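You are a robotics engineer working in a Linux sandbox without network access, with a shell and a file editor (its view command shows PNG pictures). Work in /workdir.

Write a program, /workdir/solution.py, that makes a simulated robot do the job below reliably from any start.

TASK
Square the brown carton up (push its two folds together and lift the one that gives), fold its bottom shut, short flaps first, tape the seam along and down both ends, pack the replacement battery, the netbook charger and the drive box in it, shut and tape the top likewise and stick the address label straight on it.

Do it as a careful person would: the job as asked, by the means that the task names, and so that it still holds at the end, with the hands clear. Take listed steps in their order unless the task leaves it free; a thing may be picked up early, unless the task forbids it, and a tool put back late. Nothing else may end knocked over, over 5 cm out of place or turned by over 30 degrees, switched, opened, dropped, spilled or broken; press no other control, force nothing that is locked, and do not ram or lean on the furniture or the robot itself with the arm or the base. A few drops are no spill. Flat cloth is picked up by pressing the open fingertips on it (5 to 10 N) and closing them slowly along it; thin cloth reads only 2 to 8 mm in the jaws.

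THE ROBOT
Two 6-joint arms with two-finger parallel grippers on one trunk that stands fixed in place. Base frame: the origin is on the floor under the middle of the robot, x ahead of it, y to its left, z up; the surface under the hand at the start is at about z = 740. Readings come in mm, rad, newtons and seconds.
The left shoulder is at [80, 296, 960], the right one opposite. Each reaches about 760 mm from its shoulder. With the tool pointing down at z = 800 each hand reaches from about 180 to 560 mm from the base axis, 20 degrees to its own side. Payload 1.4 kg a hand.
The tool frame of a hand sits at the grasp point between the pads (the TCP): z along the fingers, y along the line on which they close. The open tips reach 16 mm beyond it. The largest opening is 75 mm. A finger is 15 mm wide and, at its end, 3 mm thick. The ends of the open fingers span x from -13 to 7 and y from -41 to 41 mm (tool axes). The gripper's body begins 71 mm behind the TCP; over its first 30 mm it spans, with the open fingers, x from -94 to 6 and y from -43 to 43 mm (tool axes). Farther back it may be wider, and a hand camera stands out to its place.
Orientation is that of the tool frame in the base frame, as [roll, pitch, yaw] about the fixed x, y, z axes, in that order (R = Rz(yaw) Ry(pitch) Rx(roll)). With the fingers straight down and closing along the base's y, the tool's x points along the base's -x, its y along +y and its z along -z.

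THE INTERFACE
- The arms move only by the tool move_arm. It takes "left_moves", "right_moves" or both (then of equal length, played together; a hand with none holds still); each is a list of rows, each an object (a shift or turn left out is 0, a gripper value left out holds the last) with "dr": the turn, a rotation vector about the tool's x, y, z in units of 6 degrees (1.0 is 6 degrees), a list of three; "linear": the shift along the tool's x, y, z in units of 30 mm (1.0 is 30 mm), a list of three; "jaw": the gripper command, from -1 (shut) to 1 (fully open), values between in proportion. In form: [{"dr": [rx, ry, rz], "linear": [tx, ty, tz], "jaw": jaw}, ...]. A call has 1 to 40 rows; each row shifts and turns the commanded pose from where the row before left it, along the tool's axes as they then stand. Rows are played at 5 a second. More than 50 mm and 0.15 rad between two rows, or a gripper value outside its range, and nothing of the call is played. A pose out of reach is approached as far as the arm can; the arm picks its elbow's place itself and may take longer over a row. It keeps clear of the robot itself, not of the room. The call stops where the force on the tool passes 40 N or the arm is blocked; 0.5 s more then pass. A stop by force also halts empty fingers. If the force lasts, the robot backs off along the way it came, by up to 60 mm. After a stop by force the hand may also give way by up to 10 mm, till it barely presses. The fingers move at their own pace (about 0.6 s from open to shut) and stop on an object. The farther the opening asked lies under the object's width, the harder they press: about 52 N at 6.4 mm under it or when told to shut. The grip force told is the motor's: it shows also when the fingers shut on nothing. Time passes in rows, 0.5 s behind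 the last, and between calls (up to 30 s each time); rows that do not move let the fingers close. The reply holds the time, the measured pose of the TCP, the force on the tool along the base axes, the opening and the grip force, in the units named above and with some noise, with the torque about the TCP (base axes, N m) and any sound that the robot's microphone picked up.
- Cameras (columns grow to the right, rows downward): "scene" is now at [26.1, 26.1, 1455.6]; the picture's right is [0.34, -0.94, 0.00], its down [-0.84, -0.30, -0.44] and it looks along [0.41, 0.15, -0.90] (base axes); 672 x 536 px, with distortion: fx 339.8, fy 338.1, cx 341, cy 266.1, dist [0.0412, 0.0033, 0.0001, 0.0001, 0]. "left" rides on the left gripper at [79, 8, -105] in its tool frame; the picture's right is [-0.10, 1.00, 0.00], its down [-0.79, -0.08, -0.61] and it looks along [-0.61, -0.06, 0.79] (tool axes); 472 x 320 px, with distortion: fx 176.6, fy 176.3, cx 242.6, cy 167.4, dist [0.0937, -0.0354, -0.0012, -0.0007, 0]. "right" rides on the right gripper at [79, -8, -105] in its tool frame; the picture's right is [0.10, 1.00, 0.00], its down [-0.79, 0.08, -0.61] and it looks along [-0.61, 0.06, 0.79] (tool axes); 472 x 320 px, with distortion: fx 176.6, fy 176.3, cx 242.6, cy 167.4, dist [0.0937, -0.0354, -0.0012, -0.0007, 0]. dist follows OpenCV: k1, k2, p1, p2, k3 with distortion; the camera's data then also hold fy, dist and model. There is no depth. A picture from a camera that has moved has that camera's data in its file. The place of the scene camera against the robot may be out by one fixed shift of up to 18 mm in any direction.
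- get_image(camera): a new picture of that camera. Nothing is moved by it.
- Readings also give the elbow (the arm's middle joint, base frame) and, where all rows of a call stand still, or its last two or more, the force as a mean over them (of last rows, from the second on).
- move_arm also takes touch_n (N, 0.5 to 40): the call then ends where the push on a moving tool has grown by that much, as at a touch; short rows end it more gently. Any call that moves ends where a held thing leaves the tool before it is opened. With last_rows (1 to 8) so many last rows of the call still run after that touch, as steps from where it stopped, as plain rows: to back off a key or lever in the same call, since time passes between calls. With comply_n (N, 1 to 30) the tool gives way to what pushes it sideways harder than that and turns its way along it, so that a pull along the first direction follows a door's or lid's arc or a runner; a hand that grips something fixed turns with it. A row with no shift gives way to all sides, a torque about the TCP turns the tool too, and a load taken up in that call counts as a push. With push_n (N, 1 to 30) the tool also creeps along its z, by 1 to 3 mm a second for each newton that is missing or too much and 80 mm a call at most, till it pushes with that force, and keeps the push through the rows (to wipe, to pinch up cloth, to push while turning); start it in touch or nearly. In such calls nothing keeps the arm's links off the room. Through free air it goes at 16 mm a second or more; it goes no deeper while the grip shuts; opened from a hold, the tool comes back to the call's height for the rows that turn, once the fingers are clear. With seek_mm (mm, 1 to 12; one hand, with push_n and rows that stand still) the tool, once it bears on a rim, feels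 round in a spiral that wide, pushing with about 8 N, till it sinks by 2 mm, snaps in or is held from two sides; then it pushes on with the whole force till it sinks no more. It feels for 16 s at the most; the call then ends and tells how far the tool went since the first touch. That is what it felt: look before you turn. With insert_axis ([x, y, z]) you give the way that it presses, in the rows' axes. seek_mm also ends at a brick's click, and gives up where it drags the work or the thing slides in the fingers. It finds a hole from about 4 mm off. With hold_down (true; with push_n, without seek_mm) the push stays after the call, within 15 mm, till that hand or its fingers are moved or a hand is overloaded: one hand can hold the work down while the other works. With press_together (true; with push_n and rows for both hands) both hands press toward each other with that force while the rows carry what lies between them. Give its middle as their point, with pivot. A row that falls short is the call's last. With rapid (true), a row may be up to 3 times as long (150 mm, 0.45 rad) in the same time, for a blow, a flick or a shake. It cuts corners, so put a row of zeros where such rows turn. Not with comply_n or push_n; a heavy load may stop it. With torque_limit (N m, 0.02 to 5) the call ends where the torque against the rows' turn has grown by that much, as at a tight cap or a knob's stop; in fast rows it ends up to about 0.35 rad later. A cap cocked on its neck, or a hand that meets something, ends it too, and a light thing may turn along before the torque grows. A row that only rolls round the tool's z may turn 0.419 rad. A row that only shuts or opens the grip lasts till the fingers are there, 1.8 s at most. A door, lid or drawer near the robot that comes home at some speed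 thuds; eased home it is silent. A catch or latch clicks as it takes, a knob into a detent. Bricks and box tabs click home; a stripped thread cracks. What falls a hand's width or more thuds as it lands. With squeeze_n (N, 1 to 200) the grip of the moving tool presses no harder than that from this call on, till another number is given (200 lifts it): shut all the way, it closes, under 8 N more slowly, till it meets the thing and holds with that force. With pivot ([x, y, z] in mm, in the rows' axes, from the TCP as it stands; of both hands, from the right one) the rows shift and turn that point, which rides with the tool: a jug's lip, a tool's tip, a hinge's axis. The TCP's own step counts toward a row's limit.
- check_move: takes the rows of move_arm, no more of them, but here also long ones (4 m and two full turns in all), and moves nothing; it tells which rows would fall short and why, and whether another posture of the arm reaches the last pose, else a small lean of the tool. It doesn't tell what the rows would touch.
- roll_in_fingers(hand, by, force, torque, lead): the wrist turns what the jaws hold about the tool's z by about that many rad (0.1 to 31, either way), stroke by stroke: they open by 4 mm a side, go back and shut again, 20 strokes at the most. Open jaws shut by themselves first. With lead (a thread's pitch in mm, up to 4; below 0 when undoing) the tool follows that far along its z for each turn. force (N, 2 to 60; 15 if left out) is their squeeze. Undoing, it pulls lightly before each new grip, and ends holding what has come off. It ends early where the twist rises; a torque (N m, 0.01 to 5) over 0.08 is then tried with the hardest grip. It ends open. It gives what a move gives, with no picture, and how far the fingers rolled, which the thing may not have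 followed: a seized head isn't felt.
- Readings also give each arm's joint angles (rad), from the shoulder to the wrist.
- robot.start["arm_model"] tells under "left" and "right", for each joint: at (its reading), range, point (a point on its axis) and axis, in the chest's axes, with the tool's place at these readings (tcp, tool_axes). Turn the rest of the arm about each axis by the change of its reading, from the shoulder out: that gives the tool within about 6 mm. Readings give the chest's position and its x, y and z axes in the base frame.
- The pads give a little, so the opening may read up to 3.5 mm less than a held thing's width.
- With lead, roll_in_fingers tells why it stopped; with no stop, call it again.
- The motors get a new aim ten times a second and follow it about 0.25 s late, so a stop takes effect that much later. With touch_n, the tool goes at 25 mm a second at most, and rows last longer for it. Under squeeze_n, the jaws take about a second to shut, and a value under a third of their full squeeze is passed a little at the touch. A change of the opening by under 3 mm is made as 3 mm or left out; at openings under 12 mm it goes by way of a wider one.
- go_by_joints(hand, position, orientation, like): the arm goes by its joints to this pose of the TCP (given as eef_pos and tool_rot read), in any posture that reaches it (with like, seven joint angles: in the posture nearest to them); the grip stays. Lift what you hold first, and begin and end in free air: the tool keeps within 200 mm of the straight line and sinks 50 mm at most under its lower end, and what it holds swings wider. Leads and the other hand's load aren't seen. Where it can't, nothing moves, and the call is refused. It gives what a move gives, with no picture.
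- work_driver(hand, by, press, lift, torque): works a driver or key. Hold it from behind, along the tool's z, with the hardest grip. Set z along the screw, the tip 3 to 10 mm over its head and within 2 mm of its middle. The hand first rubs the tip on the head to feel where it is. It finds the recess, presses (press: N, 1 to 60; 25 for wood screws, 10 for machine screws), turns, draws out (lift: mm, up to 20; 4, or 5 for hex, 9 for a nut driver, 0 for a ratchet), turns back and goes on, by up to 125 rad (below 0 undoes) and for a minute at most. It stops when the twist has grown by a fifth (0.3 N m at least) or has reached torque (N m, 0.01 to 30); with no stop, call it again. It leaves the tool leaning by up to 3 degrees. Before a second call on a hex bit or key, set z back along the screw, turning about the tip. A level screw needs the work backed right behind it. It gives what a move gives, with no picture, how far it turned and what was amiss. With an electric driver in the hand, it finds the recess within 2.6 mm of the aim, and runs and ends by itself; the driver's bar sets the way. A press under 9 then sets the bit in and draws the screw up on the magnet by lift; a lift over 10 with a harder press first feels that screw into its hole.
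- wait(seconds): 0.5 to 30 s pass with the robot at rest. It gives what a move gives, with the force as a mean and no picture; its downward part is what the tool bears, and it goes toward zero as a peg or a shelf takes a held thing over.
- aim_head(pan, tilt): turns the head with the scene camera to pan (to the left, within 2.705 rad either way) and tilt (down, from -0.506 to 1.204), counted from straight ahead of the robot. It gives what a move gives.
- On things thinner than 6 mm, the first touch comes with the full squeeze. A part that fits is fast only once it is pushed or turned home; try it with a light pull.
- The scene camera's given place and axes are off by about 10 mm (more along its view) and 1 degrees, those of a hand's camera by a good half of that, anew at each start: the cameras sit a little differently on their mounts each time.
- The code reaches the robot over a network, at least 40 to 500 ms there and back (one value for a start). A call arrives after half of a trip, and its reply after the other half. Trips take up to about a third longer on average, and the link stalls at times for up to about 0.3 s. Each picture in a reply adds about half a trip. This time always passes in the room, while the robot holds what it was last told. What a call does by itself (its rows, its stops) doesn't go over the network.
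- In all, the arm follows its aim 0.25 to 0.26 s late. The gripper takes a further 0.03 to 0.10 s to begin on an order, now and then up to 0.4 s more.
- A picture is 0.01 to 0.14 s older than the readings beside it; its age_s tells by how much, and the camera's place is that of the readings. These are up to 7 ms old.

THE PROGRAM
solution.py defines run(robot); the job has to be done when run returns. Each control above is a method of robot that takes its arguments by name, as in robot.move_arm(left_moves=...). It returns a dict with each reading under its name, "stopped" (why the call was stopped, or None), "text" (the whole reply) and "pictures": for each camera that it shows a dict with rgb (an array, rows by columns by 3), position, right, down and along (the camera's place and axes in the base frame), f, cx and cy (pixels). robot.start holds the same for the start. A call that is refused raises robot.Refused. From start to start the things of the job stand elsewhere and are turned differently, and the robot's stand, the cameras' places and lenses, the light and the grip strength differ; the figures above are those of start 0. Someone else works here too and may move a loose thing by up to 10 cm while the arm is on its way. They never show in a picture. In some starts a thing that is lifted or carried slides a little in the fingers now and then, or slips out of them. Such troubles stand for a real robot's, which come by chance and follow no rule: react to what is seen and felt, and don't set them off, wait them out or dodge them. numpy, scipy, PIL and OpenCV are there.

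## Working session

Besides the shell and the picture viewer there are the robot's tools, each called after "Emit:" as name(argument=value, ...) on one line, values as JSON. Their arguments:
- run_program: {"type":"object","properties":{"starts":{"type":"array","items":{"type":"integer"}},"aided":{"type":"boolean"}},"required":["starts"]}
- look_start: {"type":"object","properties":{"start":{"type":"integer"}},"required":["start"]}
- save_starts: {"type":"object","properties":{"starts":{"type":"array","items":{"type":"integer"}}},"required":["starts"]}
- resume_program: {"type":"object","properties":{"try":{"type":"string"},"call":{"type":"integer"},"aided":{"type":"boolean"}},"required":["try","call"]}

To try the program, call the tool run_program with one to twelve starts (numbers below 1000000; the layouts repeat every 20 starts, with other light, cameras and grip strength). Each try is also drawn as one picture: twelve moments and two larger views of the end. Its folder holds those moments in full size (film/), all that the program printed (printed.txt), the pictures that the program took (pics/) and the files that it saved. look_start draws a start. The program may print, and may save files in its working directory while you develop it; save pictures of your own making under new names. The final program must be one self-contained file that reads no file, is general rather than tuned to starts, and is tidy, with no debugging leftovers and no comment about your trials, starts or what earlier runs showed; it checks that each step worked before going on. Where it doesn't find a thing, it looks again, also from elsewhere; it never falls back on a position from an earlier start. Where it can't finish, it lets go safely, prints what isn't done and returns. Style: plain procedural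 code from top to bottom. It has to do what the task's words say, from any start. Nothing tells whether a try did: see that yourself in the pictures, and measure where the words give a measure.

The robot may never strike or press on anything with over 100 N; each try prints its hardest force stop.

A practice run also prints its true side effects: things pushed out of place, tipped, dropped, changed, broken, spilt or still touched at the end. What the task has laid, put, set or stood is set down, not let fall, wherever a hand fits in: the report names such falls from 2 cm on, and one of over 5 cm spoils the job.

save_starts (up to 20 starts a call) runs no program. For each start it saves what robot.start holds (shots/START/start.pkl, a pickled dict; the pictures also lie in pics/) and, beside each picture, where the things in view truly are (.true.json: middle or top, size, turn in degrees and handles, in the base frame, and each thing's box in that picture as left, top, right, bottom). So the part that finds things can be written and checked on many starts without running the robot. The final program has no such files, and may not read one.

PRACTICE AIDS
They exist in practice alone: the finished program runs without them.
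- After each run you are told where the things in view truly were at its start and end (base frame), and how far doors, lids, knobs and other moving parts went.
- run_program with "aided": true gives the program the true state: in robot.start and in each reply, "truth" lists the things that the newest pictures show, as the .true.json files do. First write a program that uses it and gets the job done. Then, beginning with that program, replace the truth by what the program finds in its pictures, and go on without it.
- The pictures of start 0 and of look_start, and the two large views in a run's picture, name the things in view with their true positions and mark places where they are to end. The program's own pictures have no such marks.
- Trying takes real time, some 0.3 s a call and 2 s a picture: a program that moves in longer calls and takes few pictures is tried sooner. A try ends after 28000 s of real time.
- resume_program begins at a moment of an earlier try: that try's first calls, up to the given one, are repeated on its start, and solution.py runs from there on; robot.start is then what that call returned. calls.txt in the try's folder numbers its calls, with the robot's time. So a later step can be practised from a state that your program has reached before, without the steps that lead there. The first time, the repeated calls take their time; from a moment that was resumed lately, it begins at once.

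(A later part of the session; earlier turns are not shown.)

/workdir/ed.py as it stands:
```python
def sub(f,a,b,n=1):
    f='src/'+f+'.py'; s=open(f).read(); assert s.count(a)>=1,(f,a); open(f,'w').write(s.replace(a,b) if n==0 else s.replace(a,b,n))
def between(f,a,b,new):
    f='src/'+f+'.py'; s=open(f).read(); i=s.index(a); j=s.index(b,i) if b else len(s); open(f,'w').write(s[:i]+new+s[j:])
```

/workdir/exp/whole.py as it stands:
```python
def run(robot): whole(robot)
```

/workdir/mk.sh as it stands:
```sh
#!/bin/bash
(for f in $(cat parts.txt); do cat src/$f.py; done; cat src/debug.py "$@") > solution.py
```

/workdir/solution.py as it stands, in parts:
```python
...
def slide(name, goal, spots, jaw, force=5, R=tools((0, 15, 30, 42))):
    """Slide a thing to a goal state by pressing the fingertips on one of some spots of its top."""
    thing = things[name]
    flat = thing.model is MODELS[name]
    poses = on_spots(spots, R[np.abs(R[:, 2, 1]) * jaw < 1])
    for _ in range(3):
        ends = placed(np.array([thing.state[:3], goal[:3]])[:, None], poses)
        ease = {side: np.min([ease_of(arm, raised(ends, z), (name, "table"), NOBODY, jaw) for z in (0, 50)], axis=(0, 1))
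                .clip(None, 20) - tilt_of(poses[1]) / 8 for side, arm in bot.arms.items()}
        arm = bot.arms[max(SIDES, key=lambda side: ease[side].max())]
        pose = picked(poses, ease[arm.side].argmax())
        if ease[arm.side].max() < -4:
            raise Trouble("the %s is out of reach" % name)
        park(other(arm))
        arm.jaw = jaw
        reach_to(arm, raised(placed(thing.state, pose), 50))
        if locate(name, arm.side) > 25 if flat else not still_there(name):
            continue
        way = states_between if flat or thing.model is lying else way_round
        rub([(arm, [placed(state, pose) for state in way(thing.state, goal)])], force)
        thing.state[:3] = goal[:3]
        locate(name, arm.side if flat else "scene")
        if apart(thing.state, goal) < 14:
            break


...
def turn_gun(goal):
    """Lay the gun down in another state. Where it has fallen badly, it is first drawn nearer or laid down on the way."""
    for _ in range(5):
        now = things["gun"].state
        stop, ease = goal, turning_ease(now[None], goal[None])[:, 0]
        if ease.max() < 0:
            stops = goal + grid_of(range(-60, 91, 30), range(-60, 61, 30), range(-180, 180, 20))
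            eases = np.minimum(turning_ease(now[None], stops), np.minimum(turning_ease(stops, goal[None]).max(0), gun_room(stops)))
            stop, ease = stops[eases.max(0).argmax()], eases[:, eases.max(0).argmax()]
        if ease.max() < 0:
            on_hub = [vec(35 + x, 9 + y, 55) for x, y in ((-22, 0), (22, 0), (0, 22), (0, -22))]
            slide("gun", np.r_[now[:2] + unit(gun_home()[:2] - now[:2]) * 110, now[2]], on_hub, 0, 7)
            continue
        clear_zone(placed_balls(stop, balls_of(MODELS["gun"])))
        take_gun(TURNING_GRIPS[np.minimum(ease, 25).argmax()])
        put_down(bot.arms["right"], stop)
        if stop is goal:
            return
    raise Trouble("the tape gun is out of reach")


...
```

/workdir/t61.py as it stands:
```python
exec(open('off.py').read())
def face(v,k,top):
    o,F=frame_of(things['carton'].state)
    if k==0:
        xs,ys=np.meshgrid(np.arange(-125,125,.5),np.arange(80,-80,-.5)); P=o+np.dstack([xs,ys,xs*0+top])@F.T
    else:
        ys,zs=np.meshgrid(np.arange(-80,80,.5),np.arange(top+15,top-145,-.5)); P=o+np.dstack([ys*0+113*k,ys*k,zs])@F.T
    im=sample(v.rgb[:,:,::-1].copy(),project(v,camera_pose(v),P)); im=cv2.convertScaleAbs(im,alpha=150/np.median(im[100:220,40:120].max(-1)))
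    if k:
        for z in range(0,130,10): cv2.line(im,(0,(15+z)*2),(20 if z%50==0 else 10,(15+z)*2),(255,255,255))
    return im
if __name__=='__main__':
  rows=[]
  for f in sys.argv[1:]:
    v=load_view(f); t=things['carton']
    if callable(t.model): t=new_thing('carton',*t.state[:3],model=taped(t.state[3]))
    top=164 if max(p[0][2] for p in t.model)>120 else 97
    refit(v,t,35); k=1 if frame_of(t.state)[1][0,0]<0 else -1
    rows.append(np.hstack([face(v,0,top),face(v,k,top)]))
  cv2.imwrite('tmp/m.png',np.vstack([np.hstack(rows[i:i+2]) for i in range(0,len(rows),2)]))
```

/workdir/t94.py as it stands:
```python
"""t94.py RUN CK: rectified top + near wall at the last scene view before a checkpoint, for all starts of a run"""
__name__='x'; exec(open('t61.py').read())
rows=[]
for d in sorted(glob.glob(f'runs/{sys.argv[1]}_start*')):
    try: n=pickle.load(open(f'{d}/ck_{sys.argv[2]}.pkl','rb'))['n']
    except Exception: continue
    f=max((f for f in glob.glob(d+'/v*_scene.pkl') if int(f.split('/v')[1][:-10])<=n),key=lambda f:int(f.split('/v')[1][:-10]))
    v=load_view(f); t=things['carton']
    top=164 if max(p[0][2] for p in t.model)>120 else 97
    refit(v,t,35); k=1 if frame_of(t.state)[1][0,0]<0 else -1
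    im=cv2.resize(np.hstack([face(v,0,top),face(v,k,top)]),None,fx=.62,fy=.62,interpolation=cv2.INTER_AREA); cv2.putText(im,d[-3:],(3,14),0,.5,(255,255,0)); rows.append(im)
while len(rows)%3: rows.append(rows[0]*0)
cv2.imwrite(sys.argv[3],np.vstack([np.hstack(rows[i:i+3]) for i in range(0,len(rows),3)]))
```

View /workdir/tmp/m1.png

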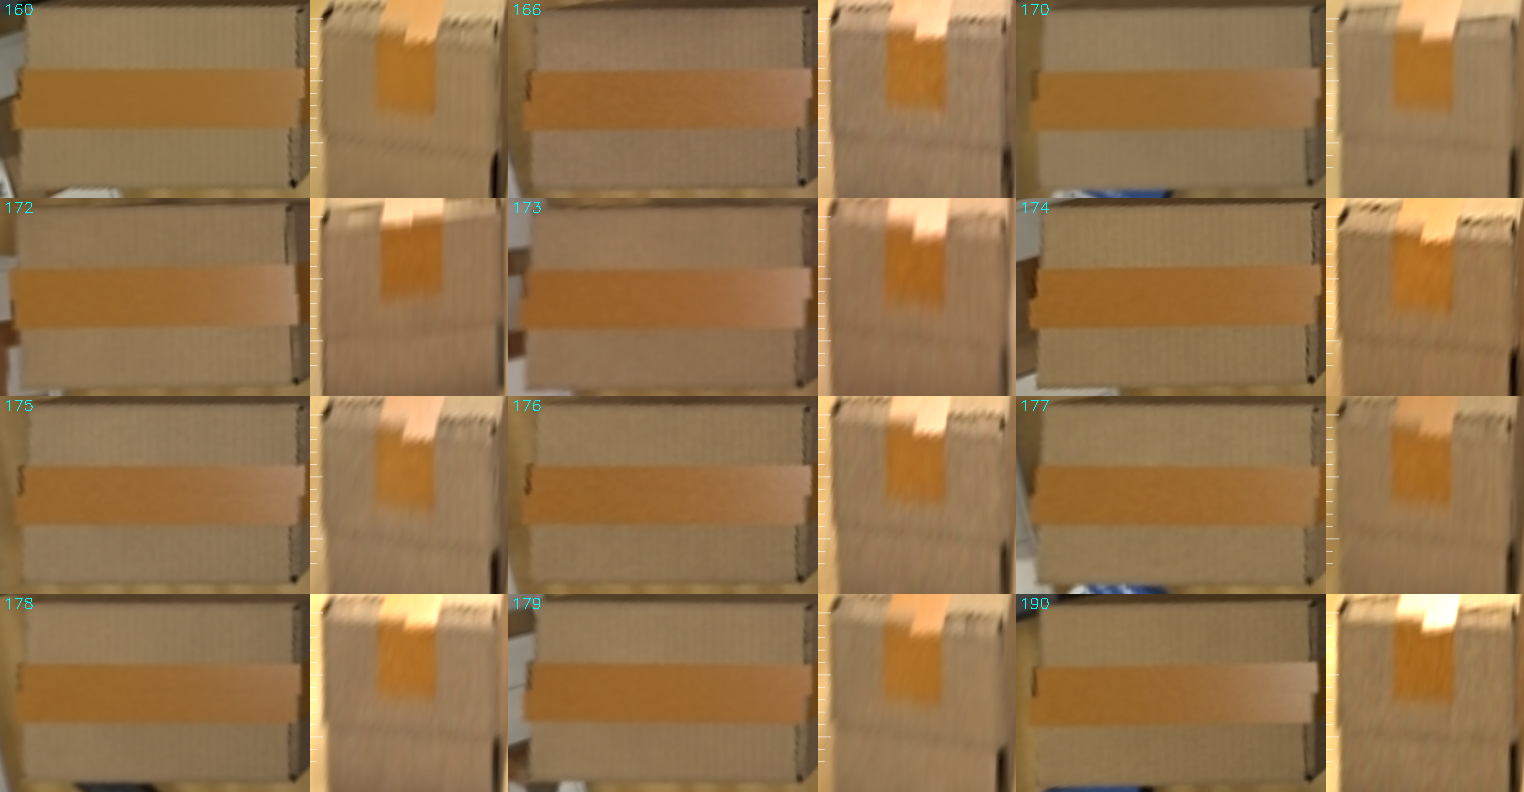

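View /workdir/tmp/m2.png

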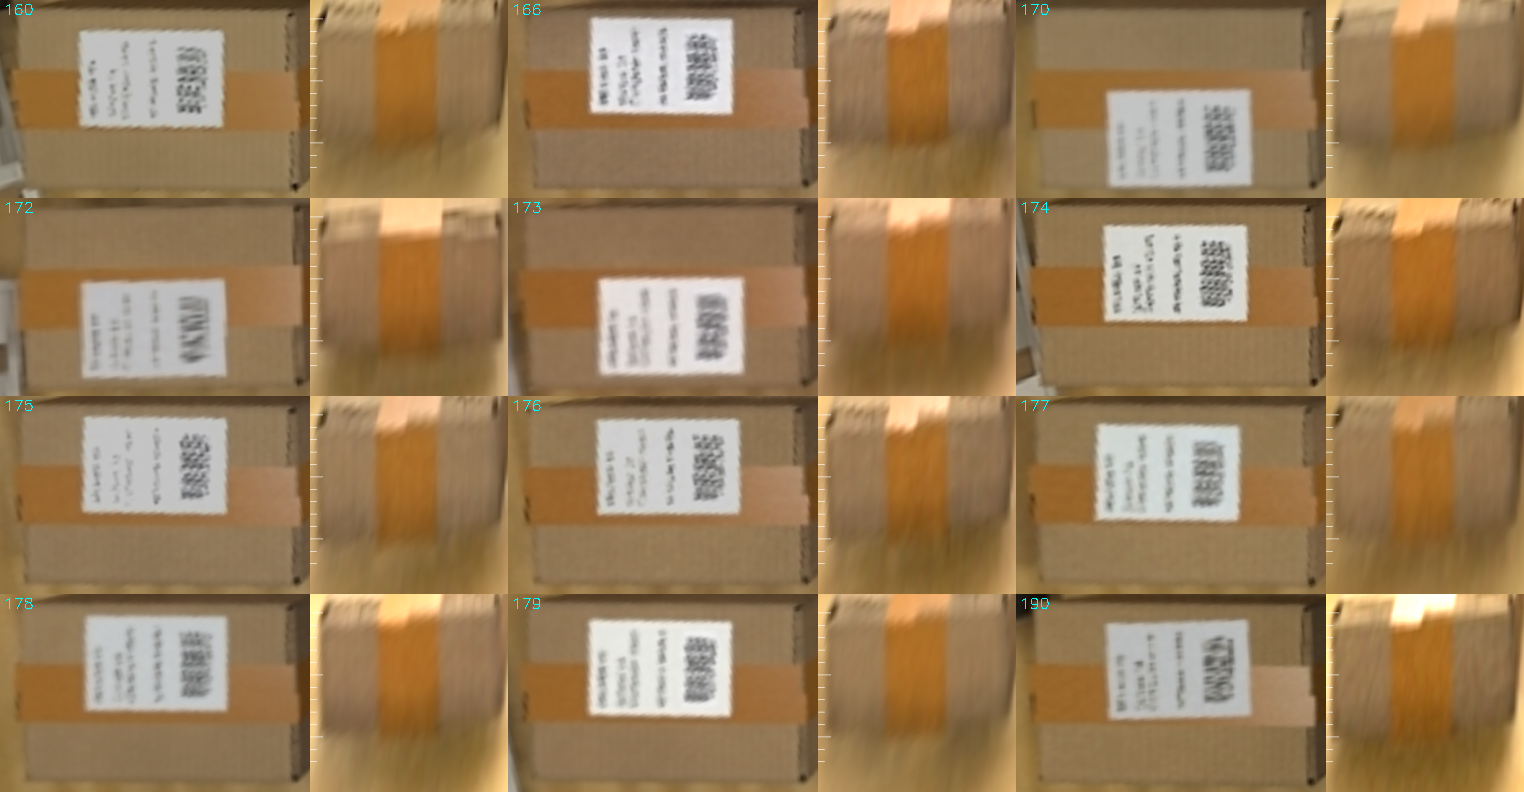

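```bash
cd /workdir; grep -n "===== 13" -A62 runs/107_start174/log.txt | grep -v "heard: rip" | cut -c1-150 | head -60; echo; grep -n "===== 12" -A28 runs/107_start160/log.txt | cut -c1-150; echo; grep -n "===== 10" -A24 runs/107_start177/log.txt | cut -c1-150
```

```text
157:===== 13 tape the top t 1767.3
158-  [775] refit leaflet scene 0.53 [707.5 231.3 -87.2]
159-  [786] take gun right True 21.7
160-  [798] settle r [-1. -0. -7.]
161-  [804] grip_seen gun [-2.  0.  0.] [-0.  0. -0.]
165-  [817] run_roller [-1. -2.  5.] [2. 1. 0.] r [-0.  1.  3.]
169-  [821] STOP stopped in row 14 (right hand): the arm was blocked; the commanded pose is now the measured one
171-  [824] STOP stopped in row 14 (right hand): the arm was blocked; the commanded pose is now the measured one
173-  [827] STOP stopped in row 15 (right hand): the arm was blocked; the commanded pose is now the measured one
174-  [829] run_roller [-3. -2.  5.] [2. 7. 0.] r [ 1. -0.  6.]
175-  [831] settle l [-10.   2.  -2.]
181-  [847] run_roller [-1.  1.  2.] [ 2. 10.  3.] r [-1. -1. -1.]
182-  [850] heard: snap
183-  [851] STOP stopped in row 28 (right hand): the held thing left the tool; the commanded pose is now the measured one
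184-  [852] dropped gun
185-Trouble: the gun slipped out of the hand
186-  [855] seek gun [ 369.1 -363.    41.8]
187-  [857] refit leaflet scene 0.53 [707.2 231.3 -87.3]
188-  [857] refit carton scene 0.57 [424.9 120.8 169.3]
189-#857 done
190-== checkpoint 14 call 857
191-===== 14 put the tape gun back t 1987.1
192-  [859] refit leaflet scene 0.53 [707.3 231.4 -87.2]
193-  [859] refit carton scene 0.58 [425.9 120.2 168.6]
194-  [869] take gun right True 22.0
195-  [870] STOP stopped in row 9 (right hand): the held thing left the tool; the commanded pose is now the measured one
196-  [871] dropped gun
197-Trouble: the gun slipped out of the hand
198-  [875] seek gun [ 376.  -370.4   43.3]
199-  [877] refit leaflet scene 0.54 [707.2 231.3 -87.3]
200-  [887] take gun right True 21.7
201-  [891] grip_seen gun [-4.  0.  0.] [ 0. -2. -0.]
202-  [896] set_down r [-6. -1. -2.]
203-  [899] put_down right [ 358.3 -300.9   10.7]
204-#899 done
205-== checkpoint 15 call 899
206-===== 15 stick the label on t 2063.1
207-  [902] refit leaflet scene 0.53 [707.1 231.3 -87.2]
208-  [902] refit carton scene 0.58 [424.  119.9 169.6]
209-  [902] label_plan 14 left -1 35 [ 0. 22. 90.] 35.0
210-  [902] label_plan 14 left -1 35 [ 0. 22. 90.] 35.0
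211-  [915] take_label 0.3
212-  [920] refit carton scene 0.55 [426.5 118.  169.3]
213-  [943] settle l [-8.  5. -0.]
214-  [971] refit carton scene 0.56 [425.1 120.  168.8]
215-  [973] refit label scene 1.00 [417.1 101.8 259.3]
216-#973 done
217-== checkpoint 16 call 973
218-The carton is done

147:===== 12 fold the top's long flaps t 1476.0
148-  [719] drag [425.  80. 165.] [420.9  82.6 345.1  94.   79.   83.4  -0.7  -0.7  -2.6]
149-  [743] crease 2 92 [79.  83.4 53.  -0.7]
150-  [746] settle l [ 0. -0.  0.] r [-10. -11. -17.]
151-  [751] STOP stopped in row 4 (right hand): the arm was blocked; the commanded pose is now the measured one
152-  [755] STOP stopped in row 4 (right hand): the arm was blocked; the commanded pose is now the measured one
153-  [758] STOP stopped in row 4 (right hand): the arm was blocked; the commanded pose is now the measured one
154-  [761] STOP stopped in row 4 (right hand): the arm was blocked; the commanded pose is now the measured one
155-  [766] crease 3 92 [79.  83.4 53.   0. ]
156-Trouble: a long flap did not go down
157-  [772] refit leaflet scene 0.56 [702.4 203.9 -85. ]
158-  [772] drag [425.  80. 165.] [417.   74.5 346.3  94.   82.6  83.2  50.8   0.9  -2.8]
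159-  [798] crease 3 92 [82.6 83.2 50.8 53. ]
160-#799 done
161-== checkpoint 13 call 799
162-===== 13 tape the top t 1663.4
163-  [812] take gun right True 21.8
164-  [819] refit carton scene 0.60 [418.   75.  166.1  94.   83.   85.1  47.9  49.8  -3.1]
165-  [832] grip_seen gun [-0. -0. -1.] [-0.  1. -0.]
166-  [837] heard: rip
167-  [839] heard: rip
168-  [844] heard: rip
169-  [845] heard: rip
170-  [845] run_roller [-1. -3.  5.] [2. 2. 0.] r [1. 0. 4.]
171-  [849] heard: rip
172-  [850] heard: rip
173-  [851] heard: rip, rip
174-  [852] heard: rip, rip
175-  [852] run_roller [-4. -3.  5.] [2. 8. 0.] r [2. 0. 4.]

107:===== 10 pack it t 1169.8
108-  [543] take battery left True 45.7
109-  [554] grip_seen battery [ 0.  0. -2.] [ 0. -1. -0.]
110-  [563] set_down l [ 1.  0. -1.]
111-  [565] settle l [-4.  4. -5.]
112-  [574] pack_item battery [-0. 32.] True
113-  [585] take charger left True 39.6
114-  [588] locate carton scene 12 [398.1  10.6 248.9  94.   -0.3  -1.   -0.8  -6.3  -2.6]
115-  [594] grip_seen charger [-3.  0. -1.] [-0. -1. -0.]
116-  [607] set_down l [ 3. -2.  1.]
117-  [610] pack_item charger [-58. -13.] True
118-  [621] take drive box left True 55.1
119-  [630] grip_seen drive box [1. 0. 8.] [-0.  3. -0.]
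120-Trouble: the hand does not get past the carton's flaps
121-  [646] grip_seen drive box [1. 0. 9.] [-0.  3.  0.]
122-  [654] set_down l [ 1. -0. -1.]
123-  [657] put_down left [589.4 163.6 122.1]
124-  [671] take drive box left True 55.1
125-  [678] grip_seen drive box [1. 0. 0.] [-0. -0.  0.]
126-  [689] set_down l [-1.  2. -0.]
127-  [691] settle l [-3.  2. -5.]
128-  [693] pack_item drive box [ 50. -18.] True
129-#693 done
130-== checkpoint 11 call 693
131-===== 11 fold the top's short flaps t 1498.2
```

```bash
cd /workdir; cat src/fold.py
```

```text
# ---------------------------------------------------------------- folding the flaps
# In the frame of the standing carton, x runs along the seam. Flaps 0 and 1 are the short ones, 2 and 3 the long ones.

SHANK = np.r_[2:6, 8:20]
BROKEN = 52         # how far a short flap is bent at first


def sprung_back(angle):
    """Where a flap comes to rest after it has been folded to an angle."""
    return np.clip(0.654 * (angle - 11), 0, 90)


def on_flap(rim, flap, angle):
    """Where the fingertips bear on a flap that is folded in by an angle."""
    hinge, inward = hinges(rim)[flap]
    along, onward = flap_axes(inward, angle)
    return hinge + along * np.interp(angle, [0, 90, 135], [58, 50, 54] if flap < 2 else [56, 50, 50]) - onward * 4


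def behind(rim, flap, angle, off=4):
    """Where the fingertips back the carton: low on a flap that still stands, else on the wall under it."""
    hinge, inward = hinges(rim)[flap]
    return hinge - inward * off + (flap_axes(inward, angle)[0] * 16 if angle < 35 else -Z * 10)


def ranked_tools(arm, state, stages, best_way, R=tools((0, 15, 30, 45, 60, 72))):
    """Orientations for the fingers in the carton's frame, best first, their scores and the arm's balls.

    Each stage is the carton's parts and the place of the fingertips, which alone may touch it."""
    cost = 13 * size(R[:, :, 2] - unit(best_way))
    ease = np.full(len(R), 30.0)
    for parts, point in stages:
        R, cost, ease = (a[ease > 0] for a in (R, cost, ease))
        pose = placed(state, tip_pose(point, R))
        gap = thing_gap(body(arm, joints_for(arm, *pose)[0], 0), SimpleNamespace(model=parts, state=state))
        ease = np.min([ease, ease_of(arm, pose, ("table",), NOBODY, 0, ITEMS + ("carton",)),
                       10 + 3 * gap[:, SHANK].min(1), gap[:, 20:].min(1)], axis=0)
    best = np.argsort(cost - ease)[:min(25, (ease > 0).sum())]
    poses = placed(state, tip_pose(np.array([point for _, point in stages]), R[best, None]))
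    return R[best], (ease - cost)[best], body(arm, joints_for(arm, *poses)[0], 0)


def best_pair(left, right):
    """The score and the orientations of the best pair out of two rankings, with the arms clear of each other."""
    if not len(left[0]) or not len(right[0]):
        return -99, None
    gap = ball_gap(left[2][:, None], right[2])
    gap[..., :12] += 12
    score = (left[1][:, None] + right[1] + np.minimum(left[1][:, None], right[1])) / 3 + np.minimum(gap.min((2, 3)) - 45, 0)
    i, k = np.unravel_index(score.argmax(), score.shape)
    return score[i, k], (left[0][i], right[0][k])


def flaps_by_hand(state, flaps):
    """Two opposite flaps, the left hand's first."""
    return sorted(flaps, key=lambda flap: -(frame_of(state)[1] @ hinges(0)[flap][0])[1])


def square_on(flap):
    """Orientations in which both open fingers meet a short flap alike."""
    inward = hinges(0)[flap][1]
    return np.array([tool_axes(inward * lean - Z, inward * camera_side) for lean in (0.6, 0.85) for camera_side in (1, -1)])


def folding_ease(states, rim):
    """How well the hands reach the short flaps square on, for each of the carton's states."""
    states = np.c_[states[:, :2], states[:, 2] % 180]
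    return np.min([np.max([least_ease(arm, states, [tip_pose(on_flap(rim, flap, angle), R) for angle in (-20, 45, 148)], 40)
                           for R in square_on(flap)], axis=0) for arm, flap in zip(bot.arms.values(), (1, 0))], axis=0)


def short_flap_tools(state):
    """Until its bottom is taped the carton shears away from any push that is not square on."""
    rankings = []
    for arm, flap in zip(bot.arms.values(), flaps_by_hand(state, (0, 1))):
        stages = [(standing([state[3], max(a, 0), max(a, 0), 0, 0, 0]), on_flap(state[3], flap, a)) for a in (90, -20, 0, 45, 135)]
        rankings.append(ranked_tools(arm, state, stages, hinges(0)[flap][1] * 0.6 - Z, square_on(flap)))
    return best_pair(*rankings)


def long_flap_tools(state):
    rankings = []
    for arm, flap in zip(bot.arms.values(), flaps_by_hand(state, (2, 3))):
        fold = [(standing([state[3], 90, 90, max(a, 0) * (flap == 2), max(a, 0) * (flap == 3), 0]), on_flap(state[3], flap, a))
                for a in (-20, 0, 90)]
        anvil = [(standing([state[3], 90, 90, 0, 0, 0]), behind(state[3], flap, angle)) for angle in (50, 50, 0)]
        rankings.append(ranked_tools(arm, state, fold + anvil if arm.side == "left" else anvil + fold, hinges(0)[flap][1] - Z * 0.8))
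    return best_pair(*rankings)


def folding_place(rim):
    """A place on the way from the work place to the robot's middle where the short flaps can be folded."""
    states = states_between(bot.work, vec(370, np.clip(bot.work[1], -60, 60), 90), 16)
    clear = room_for(states, balls_of([part(Z * 40, (113, 73, 40), CARD)]))[0]
    ease = np.minimum([short_flap_tools(np.r_[state, rim])[0] for state in states], clear)
    return states[np.argmax(np.minimum(ease, 16) - np.arange(len(states)) / 3)]


def drag(goal):
    """Pinch an upright long flap and slide the standing carton to a goal."""
    carton = things["carton"]
    side, camera_side, lean, shift = grid_of((1, -1), (1, -1), range(-40, 41, 10), (-60, 0, 60)).T
    for _ in range(6):
        inset = 48 * np.sin(np.radians(carton.state[np.where(side > 0, 7, 6)]))
        grips = (np.c_[shift, side * (71.5 - inset), 0 * side + carton.state[3] + 48],
                 turn(Y, lean) @ tool_axes(-Z, X * camera_side[:, None]))
        goal = facing(carton.state, goal)
        if apart(carton.state, goal) < 12:
            return
        states, options = way_round(carton.state, goal, 16), []
        for arm in bot.arms.values():
            ease = ease_of(arm, placed(states[:, None], raised(grips, 42)), (), NOBODY, 48, ITEMS + ("carton",))
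            ease[0] = np.min([ease_of(arm, placed(carton.state, raised(grips, z)), ("carton",), NOBODY, 48) for z in (0, 55)], axis=0)
            ease = np.minimum.accumulate(ease)
            score = (ease > 3).sum(0) * 10 + ease[-1].clip(0, 12) - np.abs(lean) / 20 - np.abs(shift) / 30
            options.append((score.max(), arm, score.argmax(), states[(ease[:, score.argmax()] > 3).sum() - 1]))
        score, arm, k, end = max(options, key=lambda option: option[0])
        if score < 15:
            break
        grip = grips[0][k], grips[1][k]
        clear_zone(swept(carton.state, end, (113, 73, 30)))
        park(other(arm))
        arm.jaw = 48
        reach_to(arm, placed(carton.state, raised(grip, 55)))
        if not still_there("carton"):
            continue
        go(arm, *placed(carton.state, grip), step=8)
        settle(arm)
        set_jaw(arm, 0, squeeze_n=30)
        if 0.5 < arm.width < 8:
            follow((arm, [placed(state, raised(grip, 2)) for state in way_round(carton.state, end)]), learn=False)
            if lag(arm) < 15:
                settle(arm)
            carton.state[:3] = end
        set_jaw(arm, 48)
        let_off(arm, Z * 55)
        locate("carton")
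    raise Trouble("the carton could not be slid to its place")


def pinch_ease(arm, state, flap, grips):
    """How well each grip bends a short flap in and leaves it again."""
    hinge, inward = hinges(state[3])[flap]
    others = SimpleNamespace(state=state, model=[piece for k, piece in enumerate(standing(state[3:])) if k // 3 != flap])
    ease = []
    for angle, drawn in ((0, 50), (0, 0), (30, 0), (30, 50), (BROKEN, 0)):
        poses = placed(state, in_frame((hinge, turn(np.cross(Z, inward), angle)), backed(grips, drawn)))
        ease.append(ease_of(arm, poses, (), NOBODY, 36, ("carton",)))
        ease.append(thing_gap(body(arm, joints_for(arm, *poses)[0], 36), others).min(-1) + 4)
    return np.min(ease, axis=0)


def break_flap(flap):
    """Pinch a short flap and bend it in between the long ones. Until that is done the open carton shears away from any push."""
    carton = things["carton"]
    camera_side, lean, shift = grid_of((1, -1), range(-48, 49, 8), range(-48, 49, 12)).T
    grips = np.c_[0 * shift, shift, 0 * shift + 50], turn(X, lean) @ tool_axes(-Z, Y * camera_side[:, None])
    scores = {side: pinch_ease(arm, carton.state, flap, grips).clip(None, 18) - np.abs(lean) / 15 - np.abs(shift) / 20
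              for side, arm in bot.arms.items()}
    arm = bot.arms[max(SIDES, key=lambda side: scores[side].max())]
    k = scores[arm.side].argmax()
    if scores[arm.side].max() < -6:
        return drag(folding_place(carton.state[3]))
    hinge, inward = hinges(carton.state[3])[flap]
    rest = sprung_back(BROKEN)
    poses = [placed(carton.state, in_frame((hinge, turn(np.cross(Z, inward), angle)), picked(grips, k)))
             for angle in np.r_[np.linspace(carton.state[4 + flap], BROKEN, 18), np.linspace(BROKEN, rest, 8)]]
    park(other(arm))
    arm.jaw = 36
    reach_to(arm, backed(poses[0], 50))
    if not still_there("carton"):
        return
    go(arm, *poses[0], step=8, learn=False)
    set_jaw(arm, 0, squeeze_n=40)
    if 0.5 < arm.width < 8:
        press(arm, poses[:18], -Z * 3)
        press(arm, poses[18:], np.zeros(3))
        carton.state[4 + flap] = rest
    set_jaw(arm, 36)
    go(arm, *backed(arm.goal, 50), step=10, learn=False)
    locate("carton")


def tip_path(state, R, points):
    return [placed(state, tip_pose(point, R)) for point in points]


def flap_move(arm, state, flap, R, last, angle):
    """The move that takes a flap on from one angle to the next, with the push that it is felt to need."""
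    inward = frame_of(state)[1] @ hinges(0)[flap][1]
    rest = state[4 + flap]
    angles, newtons = ([rest, 45 + max(rest, 0) * 0.6], [0, 5.6]) if flap < 2 else ([0, 18, 30], [0, 8.5, 7.5])
    before, after = np.interp([last, angle], angles, newtons)
    push = turn(np.cross(Z, inward), angle - last) @ (0.75 * felt(arm) + 0.25 * before * flap_axes(inward, last)[1])
    along, onward = flap_axes(inward, angle)
    push = push + (after - before) * onward - along * (push @ along) / 2
    path = tip_path(state, R, [on_flap(state[3], flap, a) for a in np.linspace(last, angle, 4)[1:]])
    return arm, path, push * min(1, 14 / size(push))


def come_to_flaps(choose, flaps, jaw):
    """Bring the fingers before two opposite flaps. Tells the arm, its flap and its orientation for each."""
    carton = things["carton"]
    for _ in range(4):
        score, pair = choose(carton.state)
        if score < 4 or flaps != (0, 1):
            drag(folding_place(carton.state[3]) if flaps == (0, 1) else bot.work)
            score, pair = choose(carton.state)
        if pair is None:
            raise Trouble("the flaps are out of reach")
        hands = list(zip(bot.arms.values(), flaps_by_hand(carton.state, flaps), pair))
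        for arm, flap, R in hands:
            arm.jaw = jaw
            travel(arm, placed(carton.state, tip_pose(on_flap(carton.state[3], flap, -28), R)))
        settle(*bot.arms.values())
        if still_there("carton"):
            return hands
    raise Trouble("the carton does not stay in its place")


def leave_flaps(hands):
    follow(*[(arm, line(arm.goal, raised(backed(arm.goal, 55), 25))) for arm, _, _ in hands], learn=False)


def fold_short_flaps():
    """Fold both short flaps far in at once, or down on what is packed, so that they spring back to level."""
    carton = things["carton"]
    for flap in (0, 1) * 3:
        if carton.state[3] > 120 and carton.state[4 + flap] < 14:
            break_flap(flap)
    hands = come_to_flaps(short_flap_tools, (0, 1), 40)
    state = carton.state
    first = int(np.clip(min(state[4:6]), 0, 80) // 10 * 10)

    def sweep(angles):
        follow(*[(arm, tip_path(state, R, [on_flap(state[3], flap, a) for a in angles(flap)]), np.zeros(3)) for arm, flap, R in hands],
               learn=False, rest=0)

    sweep(lambda flap: np.linspace(-22, first, 5 + first // 6))
    reached, going = np.zeros(2), hands
    angles = list(range(first, 141, 10)) + [148, 148]
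    for last, angle in zip(angles, angles[1:]):
        if not going or follow(*[flap_move(arm, state, flap, R, last, angle) for arm, flap, R in going], learn=False):
            break
        for arm, flap, _ in going:
            reached[flap] = angle - max(lag(arm) - 4, 0)
        going = [hand for hand in going if lag(hand[0]) < (25 if angle < 125 else 11)]
        if len(going) < 2 and angle < 125:
            break
    call("wait", seconds=1)
    state[4:6] = np.maximum(state[4:6], sprung_back(reached))
    sweep(lambda flap: np.linspace(reached[flap] - 8, max(reached[flap] - 90, -20), 9))
    leave_flaps(hands)
    return min(reached) > 128


def crease(hand, backer, far):
    """Fold a long flap to an angle, with the other hand behind the carton."""
    (arm, flap, R), (anvil, opposite, anvil_R), state = hand, backer, things["carton"].state
    angles = [a for a in (0, 5, 10, 15, 21, 27, 34, 44, 55, 65, 75, 85, 92, 92) if min(state[4 + flap], 40) - 6 < a <= far]
    before, at = tip_path(state, R, [on_flap(state[3], flap, angles[0] + a) for a in (-25, 0)])
    slope = np.tan(np.radians(state[4 + opposite] + 8)) if state[4 + opposite] < 35 else 0.1
    near, backing = tip_path(state, anvil_R, [behind(state[3], opposite, state[4 + opposite], off) for off in (20, 4)])
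    inward = frame_of(state)[1] @ hinges(0)[flap][1]
    follow((arm, line(arm.goal, before, 10)), (anvil, line(anvil.goal, near, 10)))
    settle(arm, anvil)
    follow((arm, line(before, at, 6)), (anvil, line(near, backing, 6)))
    for last, angle in zip(angles, angles[1:]):
        move = flap_move(arm, state, flap, R, last, angle)
        went = not follow(move, (anvil, [backing], -(inward + Z * slope) * max(move[2] @ inward, 0)), learn=False) and lag(arm) < 24
        if not went:
            break
    if went and far > 90:
        call("wait", seconds=2)
    state[4 + flap] = went * np.interp(far, [34, 92], [16, 53])
    path = tip_path(state, R, [on_flap(state[3], flap, a) for a in np.linspace(angle, state[4 + flap] - 20, 7)[1:]])
    follow((arm, path, np.zeros(3)), (anvil, [backing] * 4 + line(backing, near, 8), np.zeros(3)), learn=False)


def fold_long_flaps():
    """Crease the long flaps so that they stay half shut.

    A push on a stiff flap tips the empty carton unless it is backed as high up, so there the first flap is only broken
    until the second is done. A flap that catches on the edge of a short one is free once the other has pressed that down."""
    first, second = sorted(come_to_flaps(long_flap_tools, (2, 3), 0), key=lambda hand: hand[1])
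    state = things["carton"].state
    for hand, backer, far in ((first, second, 34 if state[3] > 120 else 92), (second, first, 92), (first, second, 92)):
        if state[4 + hand[1]] < far * 0.45:
            crease(hand, backer, far)
    leave_flaps((first, second))
    return min(state[6:8]) > 41
```

```bash
cd /workdir; cat > tmp/e.py <<'EOF'
from ed import *
sub('main','''    for _ in range(3):
        try:
            if step is not survey''','''    for _ in range(5):
        try:
            if step is not survey''')
EOF
PYTHONPATH=. python tmp/e.py; ./mk.sh exp/whole.py; python -c "compile(open('solution.py').read(),'s','exec')"; df -h /workdir | tail -1
```

```text
/dev/vda        252G   24G   58G  30% /
```

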